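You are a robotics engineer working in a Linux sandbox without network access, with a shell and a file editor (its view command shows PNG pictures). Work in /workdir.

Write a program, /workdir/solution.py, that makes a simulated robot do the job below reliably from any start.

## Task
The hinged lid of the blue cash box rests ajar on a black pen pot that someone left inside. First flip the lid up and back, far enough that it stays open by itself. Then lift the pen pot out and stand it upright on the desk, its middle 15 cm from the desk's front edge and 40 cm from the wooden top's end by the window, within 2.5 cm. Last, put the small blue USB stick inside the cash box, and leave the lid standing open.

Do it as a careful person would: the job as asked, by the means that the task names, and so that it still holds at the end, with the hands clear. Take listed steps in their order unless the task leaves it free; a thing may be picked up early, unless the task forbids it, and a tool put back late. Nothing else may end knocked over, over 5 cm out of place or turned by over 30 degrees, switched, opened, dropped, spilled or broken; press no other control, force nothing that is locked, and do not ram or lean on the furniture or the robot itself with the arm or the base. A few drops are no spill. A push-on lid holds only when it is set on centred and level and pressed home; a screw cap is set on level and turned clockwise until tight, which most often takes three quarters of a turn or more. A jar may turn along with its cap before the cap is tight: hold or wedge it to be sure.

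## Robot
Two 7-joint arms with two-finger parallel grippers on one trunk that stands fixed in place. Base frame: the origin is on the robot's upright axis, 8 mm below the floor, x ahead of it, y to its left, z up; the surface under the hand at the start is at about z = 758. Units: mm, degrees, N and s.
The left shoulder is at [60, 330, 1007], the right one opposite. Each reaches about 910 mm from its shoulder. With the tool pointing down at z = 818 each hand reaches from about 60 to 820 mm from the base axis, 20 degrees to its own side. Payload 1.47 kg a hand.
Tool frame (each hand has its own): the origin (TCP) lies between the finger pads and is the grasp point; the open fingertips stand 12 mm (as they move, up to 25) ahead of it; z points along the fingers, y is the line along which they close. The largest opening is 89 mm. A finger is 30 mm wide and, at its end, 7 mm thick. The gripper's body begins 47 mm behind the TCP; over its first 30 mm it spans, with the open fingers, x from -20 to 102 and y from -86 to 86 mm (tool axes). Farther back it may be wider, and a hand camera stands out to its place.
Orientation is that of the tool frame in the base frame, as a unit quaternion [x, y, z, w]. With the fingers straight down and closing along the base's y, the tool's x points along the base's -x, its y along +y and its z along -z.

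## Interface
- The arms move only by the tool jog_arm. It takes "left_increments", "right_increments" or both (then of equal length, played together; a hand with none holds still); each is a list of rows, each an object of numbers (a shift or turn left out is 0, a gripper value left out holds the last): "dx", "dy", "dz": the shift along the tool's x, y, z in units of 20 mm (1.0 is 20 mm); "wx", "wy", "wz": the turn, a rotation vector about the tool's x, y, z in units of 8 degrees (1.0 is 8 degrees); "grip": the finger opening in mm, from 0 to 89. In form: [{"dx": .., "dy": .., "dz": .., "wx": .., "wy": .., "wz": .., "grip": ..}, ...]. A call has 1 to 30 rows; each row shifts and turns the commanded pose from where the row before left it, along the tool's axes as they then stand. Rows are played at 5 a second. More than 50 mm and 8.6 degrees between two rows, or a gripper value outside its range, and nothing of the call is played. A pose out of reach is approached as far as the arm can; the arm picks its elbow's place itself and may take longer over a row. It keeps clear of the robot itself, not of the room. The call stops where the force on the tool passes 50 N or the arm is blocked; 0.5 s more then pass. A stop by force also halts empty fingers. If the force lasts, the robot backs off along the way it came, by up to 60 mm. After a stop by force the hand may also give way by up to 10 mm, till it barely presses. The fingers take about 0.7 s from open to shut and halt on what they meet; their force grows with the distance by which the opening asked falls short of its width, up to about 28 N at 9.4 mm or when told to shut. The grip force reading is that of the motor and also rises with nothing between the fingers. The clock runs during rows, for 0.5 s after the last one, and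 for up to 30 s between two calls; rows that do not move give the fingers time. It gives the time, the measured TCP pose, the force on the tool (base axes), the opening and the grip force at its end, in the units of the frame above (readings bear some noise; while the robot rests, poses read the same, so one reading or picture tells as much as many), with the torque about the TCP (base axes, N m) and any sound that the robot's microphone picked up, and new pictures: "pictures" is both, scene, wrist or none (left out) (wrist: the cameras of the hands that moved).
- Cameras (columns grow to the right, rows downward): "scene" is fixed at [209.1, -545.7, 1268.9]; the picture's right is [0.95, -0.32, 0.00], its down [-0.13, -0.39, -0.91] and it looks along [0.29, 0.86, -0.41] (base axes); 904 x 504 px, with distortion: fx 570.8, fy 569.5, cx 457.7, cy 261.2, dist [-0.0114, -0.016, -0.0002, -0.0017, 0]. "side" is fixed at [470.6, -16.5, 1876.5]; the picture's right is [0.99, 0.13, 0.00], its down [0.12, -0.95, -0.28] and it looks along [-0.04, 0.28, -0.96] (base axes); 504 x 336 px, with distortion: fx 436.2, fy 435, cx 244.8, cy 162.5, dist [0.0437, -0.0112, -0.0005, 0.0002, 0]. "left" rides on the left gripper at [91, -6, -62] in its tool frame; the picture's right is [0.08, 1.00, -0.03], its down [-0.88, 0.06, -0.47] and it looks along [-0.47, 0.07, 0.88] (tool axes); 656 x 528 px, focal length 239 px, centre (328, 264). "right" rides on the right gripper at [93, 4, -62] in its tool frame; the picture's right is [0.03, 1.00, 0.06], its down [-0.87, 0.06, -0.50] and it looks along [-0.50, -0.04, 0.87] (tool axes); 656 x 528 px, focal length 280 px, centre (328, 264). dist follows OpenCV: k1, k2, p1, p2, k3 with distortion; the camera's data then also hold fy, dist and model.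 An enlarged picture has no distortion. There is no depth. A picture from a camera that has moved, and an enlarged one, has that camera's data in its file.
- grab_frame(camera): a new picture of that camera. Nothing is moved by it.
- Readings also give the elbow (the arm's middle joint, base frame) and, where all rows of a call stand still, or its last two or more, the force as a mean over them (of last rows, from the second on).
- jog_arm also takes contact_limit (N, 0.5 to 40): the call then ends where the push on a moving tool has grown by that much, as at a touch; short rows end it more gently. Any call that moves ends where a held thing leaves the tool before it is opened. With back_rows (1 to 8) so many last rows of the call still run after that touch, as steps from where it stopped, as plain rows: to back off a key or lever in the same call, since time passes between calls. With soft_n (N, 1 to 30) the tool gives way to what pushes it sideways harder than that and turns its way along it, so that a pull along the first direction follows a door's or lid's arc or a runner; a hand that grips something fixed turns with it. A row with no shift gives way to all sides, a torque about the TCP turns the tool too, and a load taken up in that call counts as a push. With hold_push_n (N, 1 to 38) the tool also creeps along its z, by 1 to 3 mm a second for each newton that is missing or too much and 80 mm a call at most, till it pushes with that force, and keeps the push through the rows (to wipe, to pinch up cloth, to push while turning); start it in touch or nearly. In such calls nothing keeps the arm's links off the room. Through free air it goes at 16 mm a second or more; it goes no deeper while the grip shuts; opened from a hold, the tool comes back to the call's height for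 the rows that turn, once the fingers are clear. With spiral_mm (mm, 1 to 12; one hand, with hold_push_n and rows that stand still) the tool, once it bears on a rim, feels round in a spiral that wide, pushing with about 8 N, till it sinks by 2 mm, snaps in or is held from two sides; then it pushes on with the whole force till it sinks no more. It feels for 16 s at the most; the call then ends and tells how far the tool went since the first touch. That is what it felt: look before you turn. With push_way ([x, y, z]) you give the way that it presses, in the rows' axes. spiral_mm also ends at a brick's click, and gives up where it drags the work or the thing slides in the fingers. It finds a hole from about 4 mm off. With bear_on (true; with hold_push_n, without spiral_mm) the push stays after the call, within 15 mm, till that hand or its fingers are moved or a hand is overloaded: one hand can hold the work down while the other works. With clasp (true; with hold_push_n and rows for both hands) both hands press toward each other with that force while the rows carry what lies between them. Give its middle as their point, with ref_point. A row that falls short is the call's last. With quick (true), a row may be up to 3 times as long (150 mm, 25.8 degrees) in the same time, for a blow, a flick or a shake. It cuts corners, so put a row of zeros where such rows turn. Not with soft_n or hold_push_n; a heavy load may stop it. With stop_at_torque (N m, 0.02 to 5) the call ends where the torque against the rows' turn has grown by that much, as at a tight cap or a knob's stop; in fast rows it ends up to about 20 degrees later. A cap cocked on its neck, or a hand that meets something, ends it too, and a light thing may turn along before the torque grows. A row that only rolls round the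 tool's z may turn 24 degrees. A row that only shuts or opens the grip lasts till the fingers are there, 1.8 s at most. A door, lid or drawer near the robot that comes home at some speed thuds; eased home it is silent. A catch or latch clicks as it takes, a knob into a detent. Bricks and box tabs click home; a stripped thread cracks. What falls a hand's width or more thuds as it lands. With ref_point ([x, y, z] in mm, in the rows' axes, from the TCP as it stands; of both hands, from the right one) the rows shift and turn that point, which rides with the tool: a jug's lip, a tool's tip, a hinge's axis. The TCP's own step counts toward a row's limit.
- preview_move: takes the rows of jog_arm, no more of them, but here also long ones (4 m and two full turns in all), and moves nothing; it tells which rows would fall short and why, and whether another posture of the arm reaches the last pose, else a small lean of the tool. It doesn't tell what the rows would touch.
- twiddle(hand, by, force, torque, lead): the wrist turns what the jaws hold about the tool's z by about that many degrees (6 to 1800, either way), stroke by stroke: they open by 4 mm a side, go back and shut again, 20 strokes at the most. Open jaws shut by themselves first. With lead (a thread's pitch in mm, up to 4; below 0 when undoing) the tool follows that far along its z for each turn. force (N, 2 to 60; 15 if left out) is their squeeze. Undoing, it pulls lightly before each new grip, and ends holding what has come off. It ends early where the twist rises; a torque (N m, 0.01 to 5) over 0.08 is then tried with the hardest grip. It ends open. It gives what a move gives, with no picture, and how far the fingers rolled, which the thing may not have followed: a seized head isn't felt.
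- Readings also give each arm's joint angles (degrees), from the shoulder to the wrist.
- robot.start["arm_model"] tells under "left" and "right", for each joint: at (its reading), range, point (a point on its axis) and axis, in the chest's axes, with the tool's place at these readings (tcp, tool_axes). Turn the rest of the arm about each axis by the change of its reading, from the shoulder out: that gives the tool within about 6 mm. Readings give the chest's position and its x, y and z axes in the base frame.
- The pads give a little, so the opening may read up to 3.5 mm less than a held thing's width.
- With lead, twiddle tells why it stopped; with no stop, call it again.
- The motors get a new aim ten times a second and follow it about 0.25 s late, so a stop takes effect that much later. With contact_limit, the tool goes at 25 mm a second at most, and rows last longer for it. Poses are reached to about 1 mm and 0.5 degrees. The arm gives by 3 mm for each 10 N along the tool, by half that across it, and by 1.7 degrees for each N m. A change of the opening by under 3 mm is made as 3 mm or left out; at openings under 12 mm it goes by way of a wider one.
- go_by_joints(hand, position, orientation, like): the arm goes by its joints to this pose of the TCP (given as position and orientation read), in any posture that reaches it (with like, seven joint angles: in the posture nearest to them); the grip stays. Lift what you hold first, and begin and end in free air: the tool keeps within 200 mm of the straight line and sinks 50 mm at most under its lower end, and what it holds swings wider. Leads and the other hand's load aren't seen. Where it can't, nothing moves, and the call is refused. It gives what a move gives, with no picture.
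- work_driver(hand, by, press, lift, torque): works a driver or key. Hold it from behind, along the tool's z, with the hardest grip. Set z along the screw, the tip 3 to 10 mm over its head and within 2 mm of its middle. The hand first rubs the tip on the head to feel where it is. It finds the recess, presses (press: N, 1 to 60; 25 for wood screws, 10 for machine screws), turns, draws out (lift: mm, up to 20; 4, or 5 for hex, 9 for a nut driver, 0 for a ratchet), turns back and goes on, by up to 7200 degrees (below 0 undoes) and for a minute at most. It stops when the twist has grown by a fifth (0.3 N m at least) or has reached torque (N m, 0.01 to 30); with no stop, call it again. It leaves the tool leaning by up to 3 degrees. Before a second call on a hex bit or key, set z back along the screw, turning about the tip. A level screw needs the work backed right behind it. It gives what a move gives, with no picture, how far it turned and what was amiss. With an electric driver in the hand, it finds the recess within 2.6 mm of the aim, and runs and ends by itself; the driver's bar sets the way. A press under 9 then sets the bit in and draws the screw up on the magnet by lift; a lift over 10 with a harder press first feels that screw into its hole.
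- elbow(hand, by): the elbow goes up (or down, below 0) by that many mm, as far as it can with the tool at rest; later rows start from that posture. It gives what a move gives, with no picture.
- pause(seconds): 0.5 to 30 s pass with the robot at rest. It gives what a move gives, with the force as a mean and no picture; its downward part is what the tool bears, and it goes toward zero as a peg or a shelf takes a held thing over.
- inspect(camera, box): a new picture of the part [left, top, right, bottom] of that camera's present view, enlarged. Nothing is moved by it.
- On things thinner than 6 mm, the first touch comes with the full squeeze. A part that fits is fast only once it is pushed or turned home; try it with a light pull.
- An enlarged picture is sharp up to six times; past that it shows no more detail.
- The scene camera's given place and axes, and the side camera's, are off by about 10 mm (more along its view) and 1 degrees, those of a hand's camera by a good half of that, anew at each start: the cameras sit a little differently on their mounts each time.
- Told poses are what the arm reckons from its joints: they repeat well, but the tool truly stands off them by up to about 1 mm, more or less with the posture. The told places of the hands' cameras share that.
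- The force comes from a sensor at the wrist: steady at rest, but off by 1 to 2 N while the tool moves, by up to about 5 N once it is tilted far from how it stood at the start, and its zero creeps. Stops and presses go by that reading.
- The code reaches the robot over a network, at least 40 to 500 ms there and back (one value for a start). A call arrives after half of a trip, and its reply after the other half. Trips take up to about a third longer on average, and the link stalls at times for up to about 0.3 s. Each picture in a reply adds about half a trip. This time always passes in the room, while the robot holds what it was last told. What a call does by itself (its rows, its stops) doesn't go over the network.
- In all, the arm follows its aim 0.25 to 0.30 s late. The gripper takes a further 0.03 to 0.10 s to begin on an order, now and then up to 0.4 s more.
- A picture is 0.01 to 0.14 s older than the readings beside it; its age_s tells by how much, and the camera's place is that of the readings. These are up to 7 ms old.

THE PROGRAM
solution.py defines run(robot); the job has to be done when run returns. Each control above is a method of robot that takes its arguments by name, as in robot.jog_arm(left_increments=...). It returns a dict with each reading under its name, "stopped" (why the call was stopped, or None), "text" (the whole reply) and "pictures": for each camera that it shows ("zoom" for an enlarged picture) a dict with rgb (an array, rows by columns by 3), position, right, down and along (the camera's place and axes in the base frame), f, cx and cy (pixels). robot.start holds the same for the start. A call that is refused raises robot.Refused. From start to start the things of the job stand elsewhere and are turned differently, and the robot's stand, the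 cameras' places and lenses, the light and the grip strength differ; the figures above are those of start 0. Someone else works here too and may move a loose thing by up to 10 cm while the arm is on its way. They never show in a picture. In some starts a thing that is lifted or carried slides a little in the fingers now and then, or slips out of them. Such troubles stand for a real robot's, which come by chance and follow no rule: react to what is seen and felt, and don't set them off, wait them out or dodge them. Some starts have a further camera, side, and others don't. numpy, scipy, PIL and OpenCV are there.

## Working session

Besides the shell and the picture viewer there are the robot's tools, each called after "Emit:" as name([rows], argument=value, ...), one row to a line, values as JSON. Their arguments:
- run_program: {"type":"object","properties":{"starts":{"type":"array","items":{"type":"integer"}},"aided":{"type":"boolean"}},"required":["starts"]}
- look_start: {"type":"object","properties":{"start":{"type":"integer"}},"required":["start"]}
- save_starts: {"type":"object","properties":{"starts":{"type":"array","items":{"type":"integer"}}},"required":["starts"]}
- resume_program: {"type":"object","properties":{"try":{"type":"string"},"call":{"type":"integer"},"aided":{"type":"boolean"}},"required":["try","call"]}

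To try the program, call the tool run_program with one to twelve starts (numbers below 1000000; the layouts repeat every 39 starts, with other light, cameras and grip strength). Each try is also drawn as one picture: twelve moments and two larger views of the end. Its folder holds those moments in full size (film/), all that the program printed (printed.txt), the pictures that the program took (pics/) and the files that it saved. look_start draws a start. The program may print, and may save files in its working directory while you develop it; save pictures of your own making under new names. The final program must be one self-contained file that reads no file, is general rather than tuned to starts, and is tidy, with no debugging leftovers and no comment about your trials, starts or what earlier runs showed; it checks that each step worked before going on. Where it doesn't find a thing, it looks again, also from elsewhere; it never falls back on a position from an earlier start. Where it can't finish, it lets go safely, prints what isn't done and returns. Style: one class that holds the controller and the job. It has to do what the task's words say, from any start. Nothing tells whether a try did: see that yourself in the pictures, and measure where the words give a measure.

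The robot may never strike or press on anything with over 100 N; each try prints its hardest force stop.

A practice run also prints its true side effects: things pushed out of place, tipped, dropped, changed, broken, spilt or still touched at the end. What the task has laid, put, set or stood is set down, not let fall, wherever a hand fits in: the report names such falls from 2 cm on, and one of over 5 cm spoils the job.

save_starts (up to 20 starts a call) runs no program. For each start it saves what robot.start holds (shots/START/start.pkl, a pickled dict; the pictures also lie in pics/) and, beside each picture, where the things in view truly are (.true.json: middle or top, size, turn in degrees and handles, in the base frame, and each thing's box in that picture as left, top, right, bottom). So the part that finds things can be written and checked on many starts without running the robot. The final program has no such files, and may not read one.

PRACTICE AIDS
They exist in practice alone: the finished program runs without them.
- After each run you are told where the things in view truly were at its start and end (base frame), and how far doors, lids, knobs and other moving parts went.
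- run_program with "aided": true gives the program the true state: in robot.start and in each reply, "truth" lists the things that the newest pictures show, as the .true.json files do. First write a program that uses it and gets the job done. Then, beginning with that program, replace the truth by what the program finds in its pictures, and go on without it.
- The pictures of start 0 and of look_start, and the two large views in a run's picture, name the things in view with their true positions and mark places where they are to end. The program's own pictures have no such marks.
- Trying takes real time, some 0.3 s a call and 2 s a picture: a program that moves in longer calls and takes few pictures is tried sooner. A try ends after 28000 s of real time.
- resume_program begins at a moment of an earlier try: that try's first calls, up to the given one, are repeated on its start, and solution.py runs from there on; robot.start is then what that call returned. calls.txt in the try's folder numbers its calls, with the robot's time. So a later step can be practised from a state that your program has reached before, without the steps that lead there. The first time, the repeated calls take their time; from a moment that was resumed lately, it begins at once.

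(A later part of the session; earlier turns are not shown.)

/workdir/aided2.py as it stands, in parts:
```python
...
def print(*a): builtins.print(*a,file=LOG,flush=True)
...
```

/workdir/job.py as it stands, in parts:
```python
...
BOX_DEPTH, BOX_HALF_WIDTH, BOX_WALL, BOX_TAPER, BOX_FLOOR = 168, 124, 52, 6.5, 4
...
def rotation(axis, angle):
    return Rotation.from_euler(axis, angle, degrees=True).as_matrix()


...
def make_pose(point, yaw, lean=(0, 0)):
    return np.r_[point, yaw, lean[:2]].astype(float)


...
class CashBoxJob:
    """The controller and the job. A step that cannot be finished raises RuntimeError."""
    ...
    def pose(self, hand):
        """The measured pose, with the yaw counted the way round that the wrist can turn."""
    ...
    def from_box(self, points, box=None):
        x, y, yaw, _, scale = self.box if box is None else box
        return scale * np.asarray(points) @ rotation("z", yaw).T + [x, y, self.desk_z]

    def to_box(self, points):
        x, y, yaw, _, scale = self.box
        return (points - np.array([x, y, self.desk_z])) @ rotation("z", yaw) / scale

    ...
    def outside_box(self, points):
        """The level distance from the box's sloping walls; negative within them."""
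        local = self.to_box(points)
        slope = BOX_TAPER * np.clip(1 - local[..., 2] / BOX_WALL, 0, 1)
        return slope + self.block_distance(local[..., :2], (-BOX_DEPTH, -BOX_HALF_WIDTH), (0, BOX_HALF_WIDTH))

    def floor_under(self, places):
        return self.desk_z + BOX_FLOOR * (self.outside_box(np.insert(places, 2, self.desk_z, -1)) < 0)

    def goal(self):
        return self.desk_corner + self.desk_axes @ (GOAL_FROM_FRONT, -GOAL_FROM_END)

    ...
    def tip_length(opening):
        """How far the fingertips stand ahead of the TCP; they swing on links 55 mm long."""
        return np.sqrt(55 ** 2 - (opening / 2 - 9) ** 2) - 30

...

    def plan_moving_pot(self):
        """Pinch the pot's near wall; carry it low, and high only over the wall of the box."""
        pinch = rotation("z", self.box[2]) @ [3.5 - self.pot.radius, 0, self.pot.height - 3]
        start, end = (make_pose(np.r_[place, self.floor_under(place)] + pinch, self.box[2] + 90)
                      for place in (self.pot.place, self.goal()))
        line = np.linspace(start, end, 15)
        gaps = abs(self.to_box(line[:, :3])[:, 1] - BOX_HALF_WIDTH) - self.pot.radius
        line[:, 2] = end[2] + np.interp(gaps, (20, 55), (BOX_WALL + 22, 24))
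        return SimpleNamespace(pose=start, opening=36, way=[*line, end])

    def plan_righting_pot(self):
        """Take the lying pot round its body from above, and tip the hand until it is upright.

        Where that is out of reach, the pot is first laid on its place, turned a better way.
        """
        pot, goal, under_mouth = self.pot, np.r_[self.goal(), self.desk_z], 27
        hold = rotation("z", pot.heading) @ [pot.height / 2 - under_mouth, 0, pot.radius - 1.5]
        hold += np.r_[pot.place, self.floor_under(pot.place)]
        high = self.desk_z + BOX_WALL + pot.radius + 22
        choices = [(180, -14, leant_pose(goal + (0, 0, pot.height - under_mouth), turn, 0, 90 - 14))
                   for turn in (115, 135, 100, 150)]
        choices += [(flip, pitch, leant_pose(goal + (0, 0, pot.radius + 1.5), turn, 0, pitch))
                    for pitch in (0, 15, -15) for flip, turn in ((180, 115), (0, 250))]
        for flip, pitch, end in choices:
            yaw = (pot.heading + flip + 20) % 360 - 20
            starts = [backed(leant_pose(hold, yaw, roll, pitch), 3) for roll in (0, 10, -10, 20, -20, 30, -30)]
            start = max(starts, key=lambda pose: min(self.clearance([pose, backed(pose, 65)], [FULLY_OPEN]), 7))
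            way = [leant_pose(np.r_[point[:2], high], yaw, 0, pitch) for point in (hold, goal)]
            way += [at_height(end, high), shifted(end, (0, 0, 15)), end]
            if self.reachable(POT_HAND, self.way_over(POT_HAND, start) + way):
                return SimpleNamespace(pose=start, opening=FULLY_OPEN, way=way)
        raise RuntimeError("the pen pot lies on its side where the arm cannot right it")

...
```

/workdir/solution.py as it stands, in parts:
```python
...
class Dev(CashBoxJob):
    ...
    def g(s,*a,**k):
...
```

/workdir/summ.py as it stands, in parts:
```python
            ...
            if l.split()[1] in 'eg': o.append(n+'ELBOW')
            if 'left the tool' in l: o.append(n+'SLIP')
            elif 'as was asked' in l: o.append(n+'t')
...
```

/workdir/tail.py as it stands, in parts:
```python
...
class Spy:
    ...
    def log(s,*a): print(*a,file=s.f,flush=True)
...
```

Emit:
resume_program(try="033_start3922", call=54, aided=true)

```text
start 3922: the program ran to its end; ended at 110 s after 21 calls; force stops 0; side effects: pen pot is still touched; picture: runs/036_start3922/film.png
truly, at the start (base frame, mm): cash box lid middle [437.0, -69.0, 845.0], turned to 17.9 degrees (shut 0.0, open 105.0); pen pot middle [392.0, -69.0, 797.0], turned -89.0 degrees; left desk end top [532.0, 361.0, 742.0], turned -91.0 degrees; usb stick middle [493.0, -324.0, 747.0], turned 70.0 degrees; cash box top [429.0, -69.0, 746.0], turned -89.0 degrees; cash box key middle [323.0, -70.0, 775.0], turned to 0.0 degrees (shut 0.0, open 90.0); cash box middle [429.0, -69.0, 769.0], turned -89.0 degrees; invoice bottom sheet middle [638.0, -259.0, 742.0], its own corners [[528.0, -193.0, 742.0], [539.0, -340.0, 742.0], [748.0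, -326.0, 742.0], [738.0, -178.0, 742.0]], 100% lying open; invoice top sheet middle [641.0, -255.0, 743.0], its own corners [[533.0, -186.0, 743.0], [540.0, -334.0, 743.0], [749.0, -325.0, 743.0], [743.0, -177.0, 743.0]], 100% lying open
truly, at the end (base frame, mm): cash box lid middle [559.0, -67.0, 876.0], turned to 105.0 degrees (shut 0.0, open 105.0); pen pot middle [408.0, 216.0, 796.0], turned -88.0 degrees; left desk end top [532.0, 361.0, 742.0], turned -91.0 degrees; usb stick middle [493.0, -324.0, 747.0], turned 70.0 degrees; cash box middle [429.0, -69.0, 769.0], turned -89.0 degrees; order form bottom sheet middle [632.0, -449.0, 742.0], its own corners [[531.0, -370.0, 742.0], [523.0, -518.0, 742.0], [732.0, -529.0, 742.0], [740.0, -381.0, 742.0]], 100% lying open; order form top sheet middle [635.0, -445.0, 743.0], its own corners [[536.0, -363.0, 743.0], [524.0, -511.0, 743.0], [733.0, -527.0, 743.0], [745.0, -380.0, 743.0]], 100% lying open; top drawer middle [424.0, 406.0, 489.0], slid to 0.0 (shut 0.0, open 350.0); grey stapler lever middle [399.0, -763.0, 786.0], turned to -0.0 degrees (shut 0.0, open 10.0)
truly, parts that move: cash box lid turns from 0 (shut) to 105 (open) degrees: 17.9 at the start, 17.9 to 105 on the way, 105 at the end; cash box key turns from 0 (shut) to 90 (open) degrees: 0 at the start, 0 to 0 on the way, 0 at the end; drawer key turns from 0 (shut) to 90 (open) degrees: 0 at the start, 0 to 0 on the way, 0 at the end; desk lamp switch slides from 0 (shut) to 2 (open) mm: -0 at the start, -0 to -0 on the way, -0 at the end; top drawer slides from 0 (shut) to 350 (open) mm: 0 at the start, 0 to 0 on the way, 0 at the end; grey stapler lever turns from 0 (shut) to 10 (open) degrees: -0 at the start, -0 to -0 on the way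, -0 at the end
now 1 [-123.    1.   56.] 0 tcp [-159.    2.   99.] 6.7 [2.3, 0.0, 0.3] [0.03, -0.2, 0.0] None
0 3 [-123.   -1.   55.] 0 tcp [-159.    0.  123.] 6.7 [0.4, 0.1, -0.8] [-0.01, -0.01, -0.01] None
2 5 [-121.   30.   63.] 0 tcp [-156.   31.  131.] 6.7 [0.1, 0.1, -1.2] [0.0, 0.07, 0.0] None
4 7 [-120.   51.   87.] 0 tcp [-155.   52.  155.] 6.7 [-0.4, 0.0, -0.9] [0.01, -0.02, 0.0] None
6 9 [-117.   81.  105.] 0 tcp [-153.   81.  173.] 6.7 [-0.5, 0.1, -1.2] [-0.01, -0.01, -0.01] None
8 11 [-114.  122.  105.] 0 tcp [-150.  123.  173.] 6.7 [-0.3, -0.1, -0.9] [0.03, -0.02, -0.01] None
10 13 [-111.  164.  104.] 0 tcp [-147.  164.  172.] 6.7 [-0.2, 0.1, -0.8] [0.0, 0.01, -0.01] None
12 15 [-109.  194.   90.] 0 tcp [-145.  195.  158.] 6.7 [-0.1, 0.0, -0.8] [0.03, 0.02, 0.0] None
14 17 [-107.  214.   65.] 0 tcp [-144.  215.  133.] 6.7 [0.0, 0.1, -0.9] [0.0, 0.04, 0.0] None
16 19 [-106.  244.   54.] 0 tcp [-142.  244.  122.] 6.7 [-0.3, 0.0, -1.0] [0.02, 0.0, 0.0] None
18 21 [-103.  285.   54.] 0 tcp [-139.  285.  122.] 6.7 [0.1, -0.2, -0.7] [0.03, 0.05, -0.01] None
```

```bash
cd /workdir && python3 - <<'E'
s=open('job.py').read()
def rep(a,b):
    global s
    assert s.count(a)==1,(a,s.count(a))
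    s=s.replace(a,b)
rep('''        """Pinch the pot's near wall; carry it low, and high only over the wall of the box."""
        pinch = rotation("z", self.box[2]) @ [3.5 - self.pot.radius, 0, self.pot.height - 3]
''','''        """Pinch the pot's near rim; carry it with more room under it than it can slide down."""
        room = self.tip_length(0) + 10
        pinch = rotation("z", self.box[2]) @ [3.5 - self.pot.radius, 0, self.pot.height + 4]
''')
rep("np.interp(gaps, (20, 55), (BOX_WALL + 22, 24))","room + np.interp(gaps, (25, 60), (BOX_WALL, 0))")
open('job.py','w').write(s)
import glob,re
ok=[];bad=[]
for f in sorted(glob.glob('runs/01[68]_*/log.txt')+glob.glob('runs/028_*/log.txt')):
    L=open(f).read().split('\n')
    for i,l in enumerate(L):
        if l.startswith('< grip_stick True'):
            w=float(L[i-1].split(' w ')[1].split()[0]); n=[x for x in L[i+1:i+6] if x.startswith(' #')]
            sl=[x for x in n if 'left the tool' in x]
            if sl: bad.append((f[5:-8],w,re.search(r'row \d+',sl[0]).group()))
            else: ok.append((w,round(float(n[0].split(' w ')[1].split()[0])-w,1)))
print(len(ok),'held: widths',min(ok)[0],'..',sorted(w for w,_ in ok if w<30)[-1],'creep',min(d for _,d in ok)); print(bad)
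E
for s in 3922 3925 3926 3927 3930; do echo $s $(awk '$4~/preview/{n=NR} n&&NR>n&&NR<=n+12{printf "%.1f ",$2-t; if(NR==n+12) printf "| "} {t=$2}' runs/033_start$s/calls.txt); done
```

```text
33 held: widths 16.7 .. 19.1 creep -0.4
[('016_start24', 16.8, 'row 17'), ('016_start24', 16.8, 'row 6'), ('018_start36', 19.1, 'row 6'), ('018_start36', 19.1, 'row 20'), ('018_start37', 16.8, 'row 14'), ('018_start38', 17.9, 'row 14'), ('018_start63', 16.7, 'row 6'), ('028_start1030', 17.0, 'row 11')]
3922 1.3 2.4 10.7 1.2 1.2 2.8 2.6 1.7 1.2 0.1 2.9 1.2 | 4.6 0.8 3.2 1.7 6.6 2.1 2.4 1.2 1.6 5.6 1.2 0.0 | 2.0 1.3 3.1 1.8 0.8 1.4 1.4 3.7 1.9 0.0 2.8 1.2 | 2.4 1.3 3.1 1.9 0.8 1.2 3.4 1.2 1.6 3.2 1.8 0.0 | 2.4 1.3 3.1 1.8 0.8 1.4 4.2 2.3 1.4 1.6 3.2 1.6 |
3925 1.7 2.6 11.5 1.4 1.4 2.6 2.6 3.7 1.4 0.2 3.1 1.4 | 2.8 1.5 3.3 2.0 1.0 1.4 1.7 1.4 1.7 3.6 2.0 0.2 | 2.8 1.6 3.2 2.2 1.0 1.3 4.8 2.3 1.3 1.8 3.6 1.8 |
3926 1.8 2.5 11.1 1.3 1.3 2.7 2.5 1.9 1.3 0.2 3.0 1.3 | 4.3 1.4 3.2 1.7 0.9 1.5 1.5 6.3 1.9 0.1 3.0 1.3 | 4.5 1.4 3.2 1.7 0.9 1.5 2.1 1.5 1.7 5.2 1.9 0.2 | 3.8 1.5 3.2 1.8 0.9 1.3 6.3 2.3 1.3 1.7 1.9 3.3 |
3927 1.7 2.6 10.7 1.5 1.6 2.9 2.4 2.3 1.4 0.3 3.3 1.4 | 2.9 1.6 3.3 2.1 1.1 1.6 2.7 1.5 1.8 3.4 2.1 0.3 | 2.4 1.6 3.6 2.2 1.0 1.7 4.8 2.7 1.4 1.9 2.0 3.3 |
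3930 1.6 2.5 11.1 1.3 1.6 2.8 2.8 1.3 0.2 2.9 1.4 0.2 | 2.7 1.6 3.3 2.0 0.9 1.4 2.3 1.6 1.7 4.0 2.0 0.2 | 2.3 1.6 3.3 2.0 0.9 1.8 5.4 2.2 1.4 1.7 3.6 1.8 |
```

```bash
cd /workdir && python3 - <<'E'
s=open('job.py').read()
old=s[s.index('    def plan_moving_pot('):s.index('    def plan_righting_pot(')]
new='''    def plan_moving_pot(self):
        """Pinch the pot's near rim, and carry it out over the middle of the box's side wall.

        All along the way there is more room under the pot than it can slide down in the fingers.
        """
        pinch = rotation("z", self.box[2]) @ [3.5 - self.pot.radius, 0, self.pot.height + 4]
        room, ramp = self.tip_length(0) + 10, BOX_HALF_WIDTH + np.array([-100, -65, 65, 100])
        start, end = (np.r_[place, self.floor_under(place)] for place in (self.pot.place, self.goal()))
        between = [self.from_box([-95, y, 0]) for y in ramp if self.to_box(start)[1] < y < self.to_box(end)[1]]
        points = np.array([start, *between, end])
        rises = (0 if self.outside_box(start) < 0 else BOX_WALL, BOX_WALL, BOX_WALL, 0)
        points[:, 2] = self.desk_z + room + np.interp(self.to_box(points)[:, 1], ramp, rises)
        poses = [make_pose(point + pinch, self.box[2] + 90) for point in (start, *points, end)]
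        return SimpleNamespace(pose=poses[0], opening=36, way=poses[1:])

'''
open('job.py','w').write(s.replace(old,new))
import job,numpy as np
from types import SimpleNamespace as NS
J=job.CashBoxJob(NS(start={})); J.desk_z=0; J.box=np.array([560,0,0,105,1.]); J.desk_corner=np.array([310,700.]); J.desk_axes=np.eye(2)
for p in ((437,0),(480,70),(450,180),(470,320)):
    J.pot=NS(place=np.array(p,float),radius=42,height=100,standing=True); g=J.plan_moving_pot(); print(g.pose[:3],np.array(g.way)[:,:3].round().astype(int).tolist())
E
cp job.py solution.py; cp job.py job_v7.py
```

```text
[398.5   0.  108. ] [[398, 0, 138], [426, 24, 138], [426, 59, 190], [426, 189, 190], [426, 224, 138], [422, 300, 138], [422, 300, 104]]
[441.5  70.  108. ] [[442, 70, 190], [426, 189, 190], [426, 224, 138], [422, 300, 138], [422, 300, 104]]
[411.5 180.  104. ] [[412, 180, 190], [426, 189, 190], [426, 224, 138], [422, 300, 138], [422, 300, 104]]
[431.5 320.  104. ] [[432, 320, 138], [422, 300, 138], [422, 300, 104]]
```

Emit:
run_program(starts=[7835,7836,7837,7838,7839,7841,7843,7845,7847,7849,7851,7853], aided=false)

```text
start 7835: the program ran to its end; ended at 206 s after 101 calls; force stops 0; side effects: none; picture: runs/037_start7835/film.png
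truly, at the start (base frame, mm): cash box lid middle [412.0, 46.0, 847.0], turned to 19.2 degrees (shut 0.0, open 105.0); pen pot middle [370.0, 49.0, 798.0], turned -94.0 degrees; left desk end top [539.0, 489.0, 743.0], turned -95.0 degrees; usb stick middle [224.0, -211.0, 747.0], turned -38.0 degrees; cash box key middle [297.0, 54.0, 776.0], turned to 0.0 degrees (shut 0.0, open 90.0); cash box middle [402.0, 47.0, 770.0], turned -94.0 degrees
truly, at the end (base frame, mm): cash box lid middle [532.0, 37.0, 877.0], turned to 105.0 degrees (shut 0.0, open 105.0); pen pot middle [409.0, 354.0, 794.0], turned -95.0 degrees; left desk end top [539.0, 489.0, 743.0], turned -95.0 degrees; usb stick middle [391.0, 24.0, 751.0], turned -94.0 degrees; cash box top [402.0, 47.0, 747.0], turned -94.0 degrees; order form bottom sheet middle [569.0, -327.0, 743.0], its own corners [[475.0, -239.0, 743.0], [455.0, -386.0, 743.0], [663.0, -415.0, 743.0], [683.0, -268.0, 743.0]], 100% lying open; order form top sheet middle [572.0, -323.0, 744.0], its own corners [[481.0, -233.0, 744.0], [457.0, -379.0, 744.0], [664.0, -413.0, 744.0], [688.0, -267.0, 744.0]], 100% lying open; delivery note middle [558.0, -523.0, 743.0], its own corners [[454.0, -448.0, 743.0], [453.0, -596.0, 743.0], [663.0, -598.0, 743.0], [664.0, -450.0, 743.0]], 100% lying open; grey stapler lever middle [265.0, -630.0, 787.0], turned to -0.0 degrees (shut 0.0, open 10.0); grey stapler tray middle [269.0, -629.0, 770.0], slid to 0.2 (shut 0.0, open 82.0); cash box key middle [297.0, 55.0, 776.0], turned to 0.0 degrees (shut 0.0, open 90.0); cash box middle [402.0, 47.0, 770.0], turned -94.0 degrees; grey stapler middle [258.0, -632.0, 759.0], turned -75.0 degrees
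truly, parts that move: cash box lid turns from 0 (shut) to 105 (open) degrees: 19.2 at the start, 19.2 to 105 on the way, 105 at the end; cash box key turns from 0 (shut) to 90 (open) degrees: 0 at the start, 0 to 0 on the way, 0 at the end; grey stapler lever turns from 0 (shut) to 10 (open) degrees: -0 at the start, -0 to -0 on the way, -0 at the end; grey stapler tray slides from 0 (shut) to 82 (open) mm: 0.2 at the start, 0.2 to 0.2 on the way, 0.2 at the end; grey stapler magazine turns from 0 (shut) to 6 (open) degrees: 0 at the start, 0 to 0 on the way, 0 at the end; top drawer slides from 0 (shut) to 350 (open) mm: 0 at the start, 0 to 0 on the way, 0 at the end
Done: the lid stands open, the pen pot is on its place, the stick is in the box.

start 7836: the program ran to its end; ended at 233 s after 114 calls; force stops 0; side effects: none; picture: runs/037_start7836/film.png
truly, at the start (base frame, mm): cash box lid middle [467.0, 42.0, 854.0], turned to 14.1 degrees (shut 0.0, open 105.0); pen pot middle [428.0, 48.0, 808.0], turned -100.0 degrees; left desk end top [604.0, 472.0, 756.0], turned -94.0 degrees; usb stick middle [502.0, -354.0, 761.0], turned 107.0 degrees; cash box key middle [357.0, 59.0, 789.0], turned to 0.0 degrees (shut 0.0, open 90.0); cash box middle [461.0, 43.0, 783.0], turned -99.0 degrees
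truly, at the end (base frame, mm): cash box lid middle [590.0, 23.0, 890.0], turned to 105.0 degrees (shut 0.0, open 105.0); pen pot middle [476.0, 335.0, 804.0], turned -100.0 degrees; left desk end top [604.0, 472.0, 756.0], turned -94.0 degrees; usb stick middle [448.0, 23.0, 765.0], turned 82.0 degrees; cash box middle [461.0, 43.0, 783.0], turned -99.0 degrees; order form bottom sheet middle [654.0, -342.0, 757.0], its own corners [[558.0, -257.0, 757.0], [542.0, -404.0, 757.0], [750.0, -428.0, 757.0], [767.0, -281.0, 757.0]], 100% lying open; order form top sheet middle [658.0, -338.0, 757.0], its own corners [[564.0, -250.0, 757.0], [543.0, -397.0, 757.0], [751.0, -426.0, 757.0], [772.0, -280.0, 757.0]], 100% lying open
truly, parts that move: cash box lid turns from 0 (shut) to 105 (open) degrees: 14.1 at the start, 14.1 to 105 on the way, 105 at the end; cash box key turns from 0 (shut) to 90 (open) degrees: 0 at the start, 0 to 0 on the way, 0 at the end; grey stapler release button slides from 0 (shut) to 3 (open) mm: -0 at the start, -0 to -0 on the way, -0 at the end; drawer key turns from 0 (shut) to 90 (open) degrees: 0 at the start, 0 to 0 on the way, 0 at the end; top drawer slides from 0 (shut) to 350 (open) mm: 0 at the start, 0 to 0 on the way, 0 at the end; grey stapler lever turns from 0 (shut) to 10 (open) degrees: -0 at the start, -0 to -0 on the way, -0 at the end; grey stapler magazine turns from 0 (shut) to 6 (open) degrees: 0 at the start, 0 to 0 on the way, 0 at the end
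The load has slipped out of the left hand.
Done: the lid stands open, the pen pot is on its place, the stick is in the box.

start 7837: the program ran to its end; ended at 217 s after 114 calls; force stops 0; side effects: none; picture: runs/037_start7837/film.png
truly, at the start (base frame, mm): cash box lid middle [475.0, 88.0, 851.0], turned to 15.6 degrees (shut 0.0, open 105.0); pen pot middle [442.0, 86.0, 804.0], turned -86.0 degrees; left desk end top [549.0, 535.0, 752.0], turned -87.0 degrees; usb stick middle [485.0, -408.0, 757.0], turned -117.0 degrees; cash box key middle [363.0, 78.0, 785.0], turned to 0.0 degrees (shut 0.0, open 90.0); cash box middle [468.0, 87.0, 778.0], turned -85.0 degrees
truly, at the end (base frame, mm): cash box lid middle [598.0, 99.0, 886.0], turned to 105.0 degrees (shut 0.0, open 105.0); pen pot middle [438.0, 383.0, 800.0], turned -86.0 degrees; left desk end top [549.0, 535.0, 752.0], turned -87.0 degrees; usb stick middle [463.0, 66.0, 761.0], turned -85.0 degrees; cash box middle [468.0, 87.0, 778.0], turned -85.0 degrees; cash box key middle [363.0, 78.0, 785.0], turned to 0.0 degrees (shut 0.0, open 90.0); grey stapler lever middle [485.0, -668.0, 796.0], turned to -0.0 degrees (shut 0.0, open 10.0); grey stapler tray middle [488.0, -669.0, 779.0], slid to 0.2 (shut 0.0, open 82.0); grey stapler middle [477.0, -665.0, 768.0], turned -110.0 degrees
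truly, parts that move: cash box lid turns from 0 (shut) to 105 (open) degrees: 15.6 at the start, 15.6 to 105 on the way, 105 at the end; cash box key turns from 0 (shut) to 90 (open) degrees: 0 at the start, 0 to 0 on the way, 0 at the end; grey stapler lever turns from 0 (shut) to 10 (open) degrees: -0 at the start, -0 to -0 on the way, -0 at the end; grey stapler tray slides from 0 (shut) to 82 (open) mm: 0.2 at the start, 0.2 to 0.2 on the way, 0.2 at the end; grey stapler release button slides from 0 (shut) to 3 (open) mm: -0 at the start, -0 to -0 on the way, -0 at the end; letter scale tare button slides from 0 (shut) to 2 (open) mm: -0 at the start, -0 to -0 on the way, -0 at the end
The left hand has shut on nothing.
Done: the lid stands open, the pen pot is on its place, the stick is in the box.

start 7838: the program ran to its end; ended at 205 s after 101 calls; force stops 0; side effects: none; picture: runs/037_start7838/film.png
truly, at the start (base frame, mm): cash box lid middle [505.0, -72.0, 851.0], turned to 18.8 degrees (shut 0.0, open 105.0); pen pot middle [458.0, -66.0, 804.0], turned -97.0 degrees; left desk end top [636.0, 352.0, 747.0], turned -95.0 degrees; usb stick middle [443.0, -519.0, 751.0], turned -100.0 degrees; cash box top [495.0, -71.0, 751.0], turned -96.0 degrees; cash box key middle [390.0, -59.0, 780.0], turned to 0.0 degrees (shut 0.0, open 90.0)
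truly, at the end (base frame, mm): cash box lid middle [624.0, -85.0, 881.0], turned to 105.0 degrees (shut 0.0, open 105.0); pen pot middle [502.0, 216.0, 799.0], turned -95.0 degrees; left desk end top [636.0, 352.0, 747.0], turned -95.0 degrees; usb stick middle [485.0, -88.0, 755.0], turned -96.0 degrees; cash box top [495.0, -71.0, 751.0], turned -96.0 degrees; cash box key middle [390.0, -59.0, 780.0], turned to 0.0 degrees (shut 0.0, open 90.0); cash box middle [495.0, -71.0, 774.0], turned -96.0 degrees; order form bottom sheet middle [670.0, -463.0, 747.0], its own corners [[576.0, -376.0, 747.0], [556.0, -522.0, 747.0], [764.0, -550.0, 747.0], [784.0, -404.0, 747.0]], 100% lying open; order form top sheet middle [673.0, -459.0, 748.0], its own corners [[582.0, -370.0, 748.0], [558.0, -516.0, 748.0], [765.0, -549.0, 748.0], [789.0, -403.0, 748.0]], 100% lying open
truly, parts that move: cash box lid turns from 0 (shut) to 105 (open) degrees: 18.8 at the start, 18.8 to 105 on the way, 105 at the end; cash box key turns from 0 (shut) to 90 (open) degrees: 0 at the start, 0 to 0 on the way, 0 at the end; grey stapler lever turns from 0 (shut) to 10 (open) degrees: -0 at the start, -0 to -0 on the way, -0 at the end; grey stapler tray slides from 0 (shut) to 82 (open) mm: 0.2 at the start, 0.2 to 0.2 on the way, 0.2 at the end; grey stapler magazine turns from 0 (shut) to 6 (open) degrees: 0 at the start, 0 to 0 on the way, 0 at the end; drawer key turns from 0 (shut) to 90 (open) degrees: 0 at the start, 0 to 0 on the way, 0 at the end; desk lamp switch slides from 0 (shut) to 2 (open) mm: -0 at the start, -0 to -0 on the way, -0 at the end; top drawer slides from 0 (shut) to 350 (open) mm: 0 at the start, 0 to 0 on the way, 0 at the end
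Done: the lid stands open, the pen pot is on its place, the stick is in the box.

start 7839: the program ran to its end; ended at 194 s after 101 calls; force stops 0; side effects: none; picture: runs/037_start7839/film.png
truly, at the start (base frame, mm): cash box lid middle [483.0, 39.0, 862.0], turned to 19.3 degrees (shut 0.0, open 105.0); pen pot middle [434.0, 40.0, 815.0], turned -92.0 degrees; left desk end top [612.0, 483.0, 758.0], turned -95.0 degrees; usb stick middle [327.0, -16.0, 763.0], turned 21.0 degrees; cash box top [473.0, 39.0, 762.0], turned -92.0 degrees; cash box key middle [367.0, 42.0, 791.0], turned to 0.0 degrees (shut 0.0, open 90.0); cash box middle [473.0, 39.0, 784.0], turned -92.0 degrees
truly, at the end (base frame, mm): cash box lid middle [602.0, 35.0, 892.0], turned to 105.0 degrees (shut 0.0, open 105.0); pen pot middle [480.0, 346.0, 811.0], turned -91.0 degrees; left desk end top [612.0, 483.0, 758.0], turned -95.0 degrees; usb stick middle [463.0, 19.0, 767.0], turned 88.0 degrees; cash box top [473.0, 39.0, 762.0], turned -92.0 degrees; grey stapler lever middle [409.0, -617.0, 802.0], turned to -0.0 degrees (shut 0.0, open 10.0); grey stapler middle [402.0, -616.0, 774.0], turned -103.0 degrees; order form bottom sheet middle [651.0, -332.0, 758.0], its own corners [[556.0, -246.0, 758.0], [537.0, -392.0, 758.0], [745.0, -419.0, 758.0], [764.0, -272.0, 758.0]], 100% lying open; order form top sheet middle [654.0, -329.0, 758.0], its own corners [[562.0, -239.0, 758.0], [539.0, -386.0, 758.0], [746.0, -418.0, 758.0], [769.0, -272.0, 758.0]], 100% lying open; cash box middle [473.0, 39.0, 784.0], turned -92.0 degrees; cash box key middle [367.0, 42.0, 791.0], turned to 0.0 degrees (shut 0.0, open 90.0); delivery note middle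 [642.0, -528.0, 758.0], its own corners [[537.0, -455.0, 758.0], [537.0, -603.0, 758.0], [747.0, -602.0, 758.0], [747.0, -454.0, 758.0]], 100% lying open
truly, parts that move: cash box lid turns from 0 (shut) to 105 (open) degrees: 19.3 at the start, 19.3 to 105 on the way, 105 at the end; cash box key turns from 0 (shut) to 90 (open) degrees: 0 at the start, 0 to 0 on the way, 0 at the end; grey stapler lever turns from 0 (shut) to 10 (open) degrees: -0 at the start, -0 to -0 on the way, -0 at the end; grey stapler magazine turns from 0 (shut) to 6 (open) degrees: 0 at the start, 0 to 0 on the way, 0 at the end; grey stapler tray slides from 0 (shut) to 82 (open) mm: 0.2 at the start, 0.2 to 0.2 on the way, 0.2 at the end; drawer key turns from 0 (shut) to 90 (open) degrees: 0 at the start, 0 to 0 on the way, 0 at the end; top drawer slides from 0 (shut) to 350 (open) mm: 0 at the start, 0 to 0 on the way, 0 at the end
Done: the lid stands open, the pen pot is on its place, the stick is in the box.

start 7841: the program ran to its end; ended at 219 s after 118 calls; force stops 0; side effects: none; picture: runs/037_start7841/film.png
truly, at the start (base frame, mm): cash box lid middle [462.0, 39.0, 850.0], turned to 14.2 degrees (shut 0.0, open 105.0); pen pot middle [423.0, 42.0, 804.0], turned -94.0 degrees; left desk end top [584.0, 470.0, 752.0], turned -94.0 degrees; usb stick middle [357.0, -380.0, 757.0], turned 142.0 degrees; cash box top [457.0, 40.0, 756.0], turned -94.0 degrees; cash box key middle [351.0, 47.0, 785.0], turned to 0.0 degrees (shut 0.0, open 90.0)
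truly, at the end (base frame, mm): cash box lid middle [586.0, 31.0, 886.0], turned to 105.0 degrees (shut 0.0, open 105.0); pen pot middle [452.0, 336.0, 800.0], turned -93.0 degrees; left desk end top [584.0, 470.0, 752.0], turned -94.0 degrees; usb stick middle [446.0, 19.0, 761.0], turned 86.0 degrees; cash box top [457.0, 40.0, 756.0], turned -94.0 degrees; order form bottom sheet middle [631.0, -345.0, 752.0], its own corners [[535.0, -259.0, 752.0], [518.0, -406.0, 752.0], [726.0, -431.0, 752.0], [744.0, -284.0, 752.0]], 100% lying open; order form top sheet middle [634.0, -341.0, 753.0], its own corners [[541.0, -253.0, 753.0], [519.0, -399.0, 753.0], [727.0, -430.0, 753.0], [748.0, -283.0, 753.0]], 100% lying open; cash box key middle [351.0, 47.0, 785.0], turned to 0.0 degrees (shut 0.0, open 90.0); grey stapler lever middle [333.0, -663.0, 796.0], turned to -0.0 degrees (shut 0.0, open 10.0); grey stapler magazine middle [326.0, -654.0, 784.0], turned to 0.0 degrees (shut 0.0, open 6.0); cash box middle [457.0, 40.0, 779.0], turned -94.0 degrees; grey stapler tray middle [335.0, -666.0, 779.0], slid to 0.2 (shut 0.0, open 82.0); grey stapler middle [328.0, -656.0, 768.0], turned -145.0 degrees; delivery note middle [624.0, -541.0, 752.0], its own corners [[518.0, -468.0, 752.0], [520.0, -616.0, 752.0], [730.0, -614.0, 753.0], [728.0, -466.0, 752.0]], 100% lying open
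truly, parts that move: cash box lid turns from 0 (shut) to 105 (open) degrees: 14.2 at the start, 14.2 to 105 on the way, 105 at the end; cash box key turns from 0 (shut) to 90 (open) degrees: 0 at the start, 0 to 0 on the way, 0 at the end; grey stapler release button slides from 0 (shut) to 3 (open) mm: -0 at the start, -0 to -0 on the way, -0 at the end; grey stapler lever turns from 0 (shut) to 10 (open) degrees: -0 at the start, -0 to -0 on the way, -0 at the end; grey stapler magazine turns from 0 (shut) to 6 (open) degrees: 0 at the start, 0 to 0 on the way, 0 at the end; grey stapler tray slides from 0 (shut) to 82 (open) mm: 0.2 at the start, 0.2 to 0.2 on the way, 0.2 at the end; drawer key turns from 0 (shut) to 90 (open) degrees: 0 at the start, 0 to 0 on the way, 0 at the end; top drawer slides from 0 (shut) to 350 (open) mm: 0 at the start, 0 to 0 on the way, 0 at the end
The load has slipped out of the right hand.
Done: the lid stands open, the pen pot is on its place, the stick is in the box.

start 7843: the program ran to its end; ended at 194 s after 102 calls; force stops 0; side effects: none; picture: runs/037_start7843/film.png
truly, at the start (base frame, mm): cash box lid middle [491.0, 87.0, 859.0], turned to 19.4 degrees (shut 0.0, open 105.0); pen pot middle [442.0, 97.0, 812.0], turned -102.0 degrees; left desk end top [601.0, 527.0, 755.0], turned -91.0 degrees; usb stick middle [482.0, -338.0, 759.0], turned -136.0 degrees; cash box top [481.0, 89.0, 759.0], turned -102.0 degrees; cash box key middle [378.0, 110.0, 788.0], turned to 0.0 degrees (shut 0.0, open 90.0)
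truly, at the end (base frame, mm): cash box lid middle [608.0, 62.0, 889.0], turned to 105.0 degrees (shut 0.0, open 105.0); pen pot middle [477.0, 386.0, 808.0], turned -101.0 degrees; left desk end top [601.0, 527.0, 755.0], turned -91.0 degrees; usb stick middle [467.0, 73.0, 763.0], turned -102.0 degrees; cash box top [481.0, 89.0, 759.0], turned -102.0 degrees; cash box key middle [378.0, 110.0, 788.0], turned to 0.0 degrees (shut 0.0, open 90.0); grey stapler lever middle [416.0, -671.0, 799.0], turned to -0.0 degrees (shut 0.0, open 10.0); cash box middle [481.0, 89.0, 782.0], turned -102.0 degrees; grey stapler middle [410.0, -666.0, 771.0], turned -129.0 degrees
truly, parts that move: cash box lid turns from 0 (shut) to 105 (open) degrees: 19.4 at the start, 19.4 to 105 on the way, 105 at the end; cash box key turns from 0 (shut) to 90 (open) degrees: 0 at the start, 0 to 0 on the way, 0 at the end; grey stapler lever turns from 0 (shut) to 10 (open) degrees: -0 at the start, -0 to -0 on the way, -0 at the end; grey stapler magazine turns from 0 (shut) to 6 (open) degrees: 0 at the start, 0 to 0 on the way, 0 at the end; drawer key turns from 0 (shut) to 90 (open) degrees: 0 at the start, 0 to 0 on the way, 0 at the end; top drawer slides from 0 (shut) to 350 (open) mm: 0 at the start, 0 to 0 on the way, 0 at the end; grey stapler release button slides from 0 (shut) to 3 (open) mm: -0 at the start, -0 to -0 on the way, -0 at the end
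Done: the lid stands open, the pen pot is on its place, the stick is in the box.

start 7845: the program ran to its end; ended at 233 s after 102 calls; force stops 0; side effects: none; picture: runs/037_start7845/film.png
truly, at the start (base frame, mm): cash box lid middle [388.0, 133.0, 837.0], turned to 13.3 degrees (shut 0.0, open 105.0); pen pot middle [352.0, 127.0, 792.0], turned -80.0 degrees; left desk end top [452.0, 578.0, 741.0], turned -86.0 degrees; usb stick middle [415.0, -218.0, 745.0], turned -150.0 degrees; cash box top [383.0, 132.0, 745.0], turned -79.0 degrees; cash box middle [383.0, 132.0, 767.0], turned -79.0 degrees; cash box key middle [279.0, 113.0, 774.0], turned to 0.0 degrees (shut 0.0, open 90.0); invoice bottom sheet middle [612.0, -31.0, 741.0], its own corners [[496.0, 26.0, 741.0], [519.0, -120.0, 741.0], [727.0, -88.0, 741.0], [704.0, 59.0, 741.0]], 100% lying open; invoice top sheet middle [614.0, -27.0, 741.0], its own corners [[501.0, 33.0, 741.0], [520.0, -114.0, 742.0], [728.0, -86.0, 741.0], [709.0, 60.0, 742.0]], 100% lying open
truly, at the end (base frame, mm): cash box lid middle [510.0, 156.0, 875.0], turned to 105.0 degrees (shut 0.0, open 105.0); pen pot middle [341.0, 426.0, 788.0], turned -77.0 degrees; left desk end top [452.0, 578.0, 741.0], turned -86.0 degrees; usb stick middle [378.0, 110.0, 749.0], turned -79.0 degrees; cash box top [383.0, 132.0, 745.0], turned -79.0 degrees; grey stapler lever middle [399.0, -599.0, 785.0], turned to -0.0 degrees (shut 0.0, open 10.0); grey stapler middle [391.0, -600.0, 757.0], turned -88.0 degrees; cash box middle [383.0, 132.0, 768.0], turned -79.0 degrees; delivery note middle [645.0, -415.0, 741.0], its own corners [[529.0, -360.0, 741.0], [553.0, -506.0, 741.0],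 [760.0, -471.0, 741.0], [736.0, -325.0, 741.0]], 100% lying open; cash box key middle [279.0, 113.0, 774.0], turned to 0.0 degrees (shut 0.0, open 90.0); order form bottom sheet middle [621.0, -221.0, 741.0], its own corners [[514.0, -150.0, 741.0], [519.0, -298.0, 741.0], [729.0, -291.0, 741.0], [724.0, -143.0, 741.0]], 100% lying open; order form top sheet middle [624.0, -216.0, 741.0], its own corners [[518.0, -143.0, 742.0], [520.0, -291.0, 741.0], [730.0, -290.0, 741.0], [728.0, -142.0, 741.0]], 100% lying open
truly, parts that move: cash box lid turns from 0 (shut) to 105 (open) degrees: 13.3 at the start, 13.3 to 105 on the way, 105 at the end; cash box key turns from 0 (shut) to 90 (open) degrees: 0 at the start, 0 to 0 on the way, 0 at the end; grey stapler lever turns from 0 (shut) to 10 (open) degrees: -0 at the start, -0 to -0 on the way, -0 at the end; drawer key turns from 0 (shut) to 90 (open) degrees: 0 at the start, 0 to 0 on the way, 0 at the end; top drawer slides from 0 (shut) to 350 (open) mm: 0 at the start, 0 to 0 on the way, 0 at the end; grey stapler magazine turns from 0 (shut) to 6 (open) degrees: 0 at the start, 0 to 0 on the way, 0 at the end; grey stapler tray slides from 0 (shut) to 82 (open) mm: 0.2 at the start, 0.2 to 0.2 on the way, 0.2 at the end
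Done: the lid stands open, the pen pot is on its place, the stick is in the box.

start 7847: the program ran to its end; ended at 223 s after 121 calls; force stops 0; side effects: none; picture: runs/037_start7847/film.png
truly, at the start (base frame, mm): cash box lid middle [456.0, 73.0, 837.0], turned to 10.5 degrees (shut 0.0, open 105.0); pen pot middle [418.0, 70.0, 794.0], turned -85.0 degrees; left desk end top [560.0, 513.0, 745.0], turned -89.0 degrees; usb stick middle [353.0, -310.0, 749.0], turned 8.0 degrees; cash box key middle [348.0, 63.0, 778.0], turned to 0.0 degrees (shut 0.0, open 90.0); cash box middle [453.0, 73.0, 771.0], turned -84.0 degrees
truly, at the end (base frame, mm): cash box lid middle [582.0, 86.0, 879.0], turned to 105.0 degrees (shut 0.0, open 105.0); pen pot middle [441.0, 367.0, 790.0], turned -85.0 degrees; left desk end top [560.0, 513.0, 745.0], turned -89.0 degrees; usb stick middle [447.0, 53.0, 753.0], turned 95.0 degrees; cash box middle [453.0, 73.0, 771.0], turned -84.0 degrees; grey stapler lever middle [471.0, -677.0, 789.0], turned to -0.0 degrees (shut 0.0, open 10.0); cash box key middle [348.0, 63.0, 778.0], turned to 0.0 degrees (shut 0.0, open 90.0); grey stapler middle [465.0, -672.0, 761.0], turned -134.0 degrees; order form bottom sheet middle [675.0, -295.0, 745.0], its own corners [[573.0, -217.0, 745.0], [568.0, -365.0, 745.0], [778.0, -372.0, 745.0], [783.0, -224.0, 745.0]], 100% lying open; order form top sheet middle [678.0, -291.0, 745.0], its own corners [[578.0, -211.0, 745.0], [569.0, -358.0, 745.0], [779.0, -371.0, 745.0], [788.0, -223.0, 745.0]], 100% lying open
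truly, parts that move: cash box lid turns from 0 (shut) to 105 (open) degrees: 10.5 at the start, 10.5 to 105 on the way, 105 at the end; cash box key turns from 0 (shut) to 90 (open) degrees: 0 at the start, 0 to 0 on the way, 0 at the end; grey stapler release button slides from 0 (shut) to 3 (open) mm: -0 at the start, -0 to -0 on the way, -0 at the end; grey stapler lever turns from 0 (shut) to 10 (open) degrees: -0 at the start, -0 to -0 on the way, -0 at the end; grey stapler magazine turns from 0 (shut) to 6 (open) degrees: 0 at the start, 0 to 0 on the way, 0 at the end; drawer key turns from 0 (shut) to 90 (open) degrees: 0 at the start, 0 to 0 on the way, 0 at the end; top drawer slides from 0 (shut) to 350 (open) mm: 0 at the start, 0 to 0 on the way, 0 at the end
The right hand has shut on nothing.
Done: the lid stands open, the pen pot is on its place, the stick is in the box.

start 7849: the program ran to its end; ended at 208 s after 101 calls; force stops 0; side effects: none; picture: runs/037_start7849/film.png
truly, at the start (base frame, mm): cash box lid middle [508.0, 30.0, 845.0], turned to 18.2 degrees (shut 0.0, open 105.0); pen pot middle [465.0, 27.0, 797.0], turned -85.0 degrees; left desk end top [633.0, 477.0, 742.0], turned -93.0 degrees; usb stick middle [475.0, -363.0, 747.0], turned -62.0 degrees; cash box top [499.0, 29.0, 746.0], turned -85.0 degrees; cash box key middle [394.0, 21.0, 775.0], turned to 0.0 degrees (shut 0.0, open 90.0)
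truly, at the end (base frame, mm): cash box lid middle [628.0, 40.0, 876.0], turned to 105.0 degrees (shut 0.0, open 105.0); pen pot middle [504.0, 339.0, 793.0], turned -83.0 degrees; left desk end top [633.0, 477.0, 742.0], turned -93.0 degrees; usb stick middle [492.0, 10.0, 751.0], turned -85.0 degrees; cash box top [499.0, 29.0, 746.0], turned -85.0 degrees; cash box middle [499.0, 29.0, 769.0], turned -85.0 degrees; cash box key middle [394.0, 21.0, 775.0], turned to 0.0 degrees (shut 0.0, open 90.0); grey stapler lever middle [478.0, -702.0, 786.0], turned to -0.0 degrees (shut 0.0, open 10.0)
truly, parts that move: cash box lid turns from 0 (shut) to 105 (open) degrees: 18.2 at the start, 18.2 to 105 on the way, 105 at the end; cash box key turns from 0 (shut) to 90 (open) degrees: 0 at the start, 0 to 0 on the way, 0 at the end; grey stapler lever turns from 0 (shut) to 10 (open) degrees: -0 at the start, -0 to -0 on the way, -0 at the end; drawer key turns from 0 (shut) to 90 (open) degrees: 0 at the start, 0 to 0 on the way, 0 at the end; top drawer slides from 0 (shut) to 350 (open) mm: 0 at the start, 0 to 0 on the way, 0 at the end; grey stapler magazine turns from 0 (shut) to 6 (open) degrees: 0 at the start, 0 to 0 on the way, 0 at the end; grey stapler tray slides from 0 (shut) to 82 (open) mm: 0.2 at the start, 0.2 to 0.2 on the way, 0.2 at the end; grey stapler release button slides from 0 (shut) to 3 (open) mm: -0 at the start, -0 to -0 on the way, -0 at the end
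Done: the lid stands open, the pen pot is on its place, the stick is in the box.

start 7851: the program ran to its end; ended at 199 s after 100 calls; force stops 0; side effects: none; picture: runs/037_start7851/film.png
truly, at the start (base frame, mm): cash box lid middle [463.0, -61.0, 850.0], turned to 12.4 degrees (shut 0.0, open 105.0); pen pot middle [425.0, -52.0, 806.0], turned -103.0 degrees; left desk end top [613.0, 372.0, 755.0], turned -96.0 degrees; usb stick middle [416.0, -301.0, 760.0], turned -109.0 degrees; cash box key middle [357.0, -33.0, 788.0], turned to 0.0 degrees (shut 0.0, open 90.0); cash box middle [458.0, -60.0, 782.0], turned -105.0 degrees
truly, at the end (base frame, mm): cash box lid middle [584.0, -93.0, 889.0], turned to 105.0 degrees (shut 0.0, open 105.0); pen pot middle [480.0, 238.0, 802.0], turned -103.0 degrees; left desk end top [613.0, 372.0, 755.0], turned -96.0 degrees; usb stick middle [445.0, -76.0, 764.0], turned -105.0 degrees; cash box top [458.0, -60.0, 759.0], turned -105.0 degrees; cash box key middle [357.0, -33.0, 788.0], turned to 0.0 degrees (shut 0.0, open 90.0); order form bottom sheet middle [641.0, -443.0, 756.0], its own corners [[547.0, -355.0, 756.0], [526.0, -502.0, 756.0], [734.0, -531.0, 756.0], [755.0, -385.0, 756.0]], 100% lying open; order form top sheet middle [644.0, -440.0, 756.0], its own corners [[553.0, -349.0, 756.0], [528.0, -495.0, 756.0], [735.0, -530.0, 756.0], [760.0, -384.0, 756.0]], 100% lying open; cash box middle [458.0, -60.0, 782.0], turned -105.0 degrees; grey stapler lever middle [358.0, -692.0, 799.0], turned to -0.0 degrees (shut 0.0, open 10.0); invoice bottom sheet middle [664.0, -255.0, 756.0], its own corners [[560.0, -179.0, 756.0], [558.0, -327.0, 756.0], [768.0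, -331.0, 756.0], [770.0, -183.0, 756.0]], 100% lying open
truly, parts that move: cash box lid turns from 0 (shut) to 105 (open) degrees: 12.4 at the start, 12.4 to 105 on the way, 105 at the end; cash box key turns from 0 (shut) to 90 (open) degrees: 0 at the start, 0 to 0 on the way, 0 at the end; grey stapler release button slides from 0 (shut) to 3 (open) mm: -0 at the start, -0 to -0 on the way, -0 at the end; grey stapler lever turns from 0 (shut) to 10 (open) degrees: -0 at the start, -0 to -0 on the way, -0 at the end; grey stapler magazine turns from 0 (shut) to 6 (open) degrees: 0 at the start, 0 to 0 on the way, 0 at the end; grey stapler tray slides from 0 (shut) to 82 (open) mm: 0.2 at the start, 0.2 to 0.2 on the way, 0.2 at the end
Done: the lid stands open, the pen pot is on its place, the stick is in the box.

start 7853: the program ran to its end; ended at 240 s after 120 calls; force stops 0; side effects: none; picture: runs/037_start7853/film.png
truly, at the start (base frame, mm): cash box lid middle [385.0, -83.0, 844.0], turned to 15.8 degrees (shut 0.0, open 105.0); pen pot middle [346.0, -81.0, 797.0], turned -94.0 degrees; left desk end top [486.0, 360.0, 744.0], turned -91.0 degrees; usb stick middle [397.0, -380.0, 749.0], turned -168.0 degrees; cash box top [377.0, -83.0, 748.0], turned -94.0 degrees; cash box middle [377.0, -83.0, 771.0], turned -94.0 degrees; cash box key middle [272.0, -76.0, 777.0], turned to 0.0 degrees (shut 0.0, open 90.0); invoice bottom sheet middle [583.0, -261.0, 744.0], its own corners [[474.0, -193.0, 744.0], [482.0, -341.0, 744.0], [692.0, -330.0, 744.0], [684.0, -182.0, 744.0]], 100% lying open; invoice top sheet middle [586.0, -258.0, 745.0], its own corners [[479.0, -187.0, 745.0], [483.0, -334.0, 745.0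], [693.0, -329.0, 745.0], [689.0, -181.0, 745.0]], 100% lying open
truly, at the end (base frame, mm): cash box lid middle [507.0, -91.0, 878.0], turned to 105.0 degrees (shut 0.0, open 105.0); pen pot middle [360.0, 219.0, 793.0], turned -93.0 degrees; left desk end top [486.0, 360.0, 744.0], turned -91.0 degrees; usb stick middle [367.0, -102.0, 753.0], turned -93.0 degrees; cash box top [377.0, -83.0, 748.0], turned -94.0 degrees; order form bottom sheet middle [573.0, -451.0, 744.0], its own corners [[474.0, -370.0, 744.0], [464.0, -518.0, 744.0], [673.0, -532.0, 744.0], [683.0, -385.0, 744.0]], 100% lying open; order form top sheet middle [577.0, -447.0, 745.0], its own corners [[479.0, -364.0, 745.0], [465.0, -511.0, 745.0], [674.0, -531.0, 745.0], [688.0, -384.0, 745.0]], 100% lying open; invoice bottom sheet middle [583.0, -261.0, 744.0], its own corners [[474.0, -193.0, 744.0], [482.0, -341.0, 744.0], [692.0, -330.0, 744.0], [684.0, -182.0, 744.0]], 100% lying open; invoice top sheet middle [586.0, -258.0, 745.0], its own corners [[479.0, -187.0, 745.0], [483.0, -334.0, 745.0], [693.0, -329.0, 745.0], [689.0, -181.0, 745.0]], 100% lying open; cash box key middle [272.0, -76.0, 777.0], turned to 0.0 degrees (shut 0.0, open 90.0); cash box middle [377.0, -83.0, 771.0], turned -94.0 degrees
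truly, parts that move: cash box lid turns from 0 (shut) to 105 (open) degrees: 15.8 at the start, 15.8 to 105 on the way, 105 at the end; cash box key turns from 0 (shut) to 90 (open) degrees: 0 at the start, 0 to 0 on the way, 0 at the end; grey stapler lever turns from 0 (shut) to 10 (open) degrees: -0 at the start, -0 to -0 on the way, -0 at the end; grey stapler tray slides from 0 (shut) to 82 (open) mm: 0.2 at the start, 0.2 to 0.2 on the way, 0.2 at the end; grey stapler magazine turns from 0 (shut) to 6 (open) degrees: 0 at the start, 0 to 0 on the way, 0 at the end; top drawer slides from 0 (shut) to 350 (open) mm: 0 at the start, 0 to 0 on the way, 0 at the end
The right hand has shut on nothing.
Done: the lid stands open, the pen pot is on its place, the stick is in the box.
```

```bash
cd /workdir && cmp job.py solution.py && echo same && python3 meas.py 7835 409 354 7836 476 335 7837 438 383 7838 502 216 7839 480 346 7841 452 336 7843 477 386 7845 341 426 7847 441 367 7849 504 339 7851 480 238 7853 360 219; cat meas.py; ls runs | tail -14; ls runs/037_start7836
```

```text
same
{7835: 2.3, 7836: 1.9, 7837: 1.2, 7838: 2.0, 7839: 2.0, 7841: 3.9, 7843: 3.2, 7845: 2.5, 7847: 2.6, 7849: 1.6, 7851: 2.1, 7853: 4.5}
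import sys,numpy as np
from util import truth
a=list(map(int,sys.argv[1:]))
print({s:round(float(np.linalg.norm(truth(s)['goal'][:2]-(x,y))),1) for s,x,y in zip(a[::3],a[1::3],a[2::3])})
035_start3922
036_start3922
037_start7835
037_start7836
037_start7837
037_start7838
037_start7839
037_start7841
037_start7843
037_start7845
037_start7847
037_start7849
037_start7851
037_start7853
calls.txt
film
film.png
pics
printed.txt
solution.py
```

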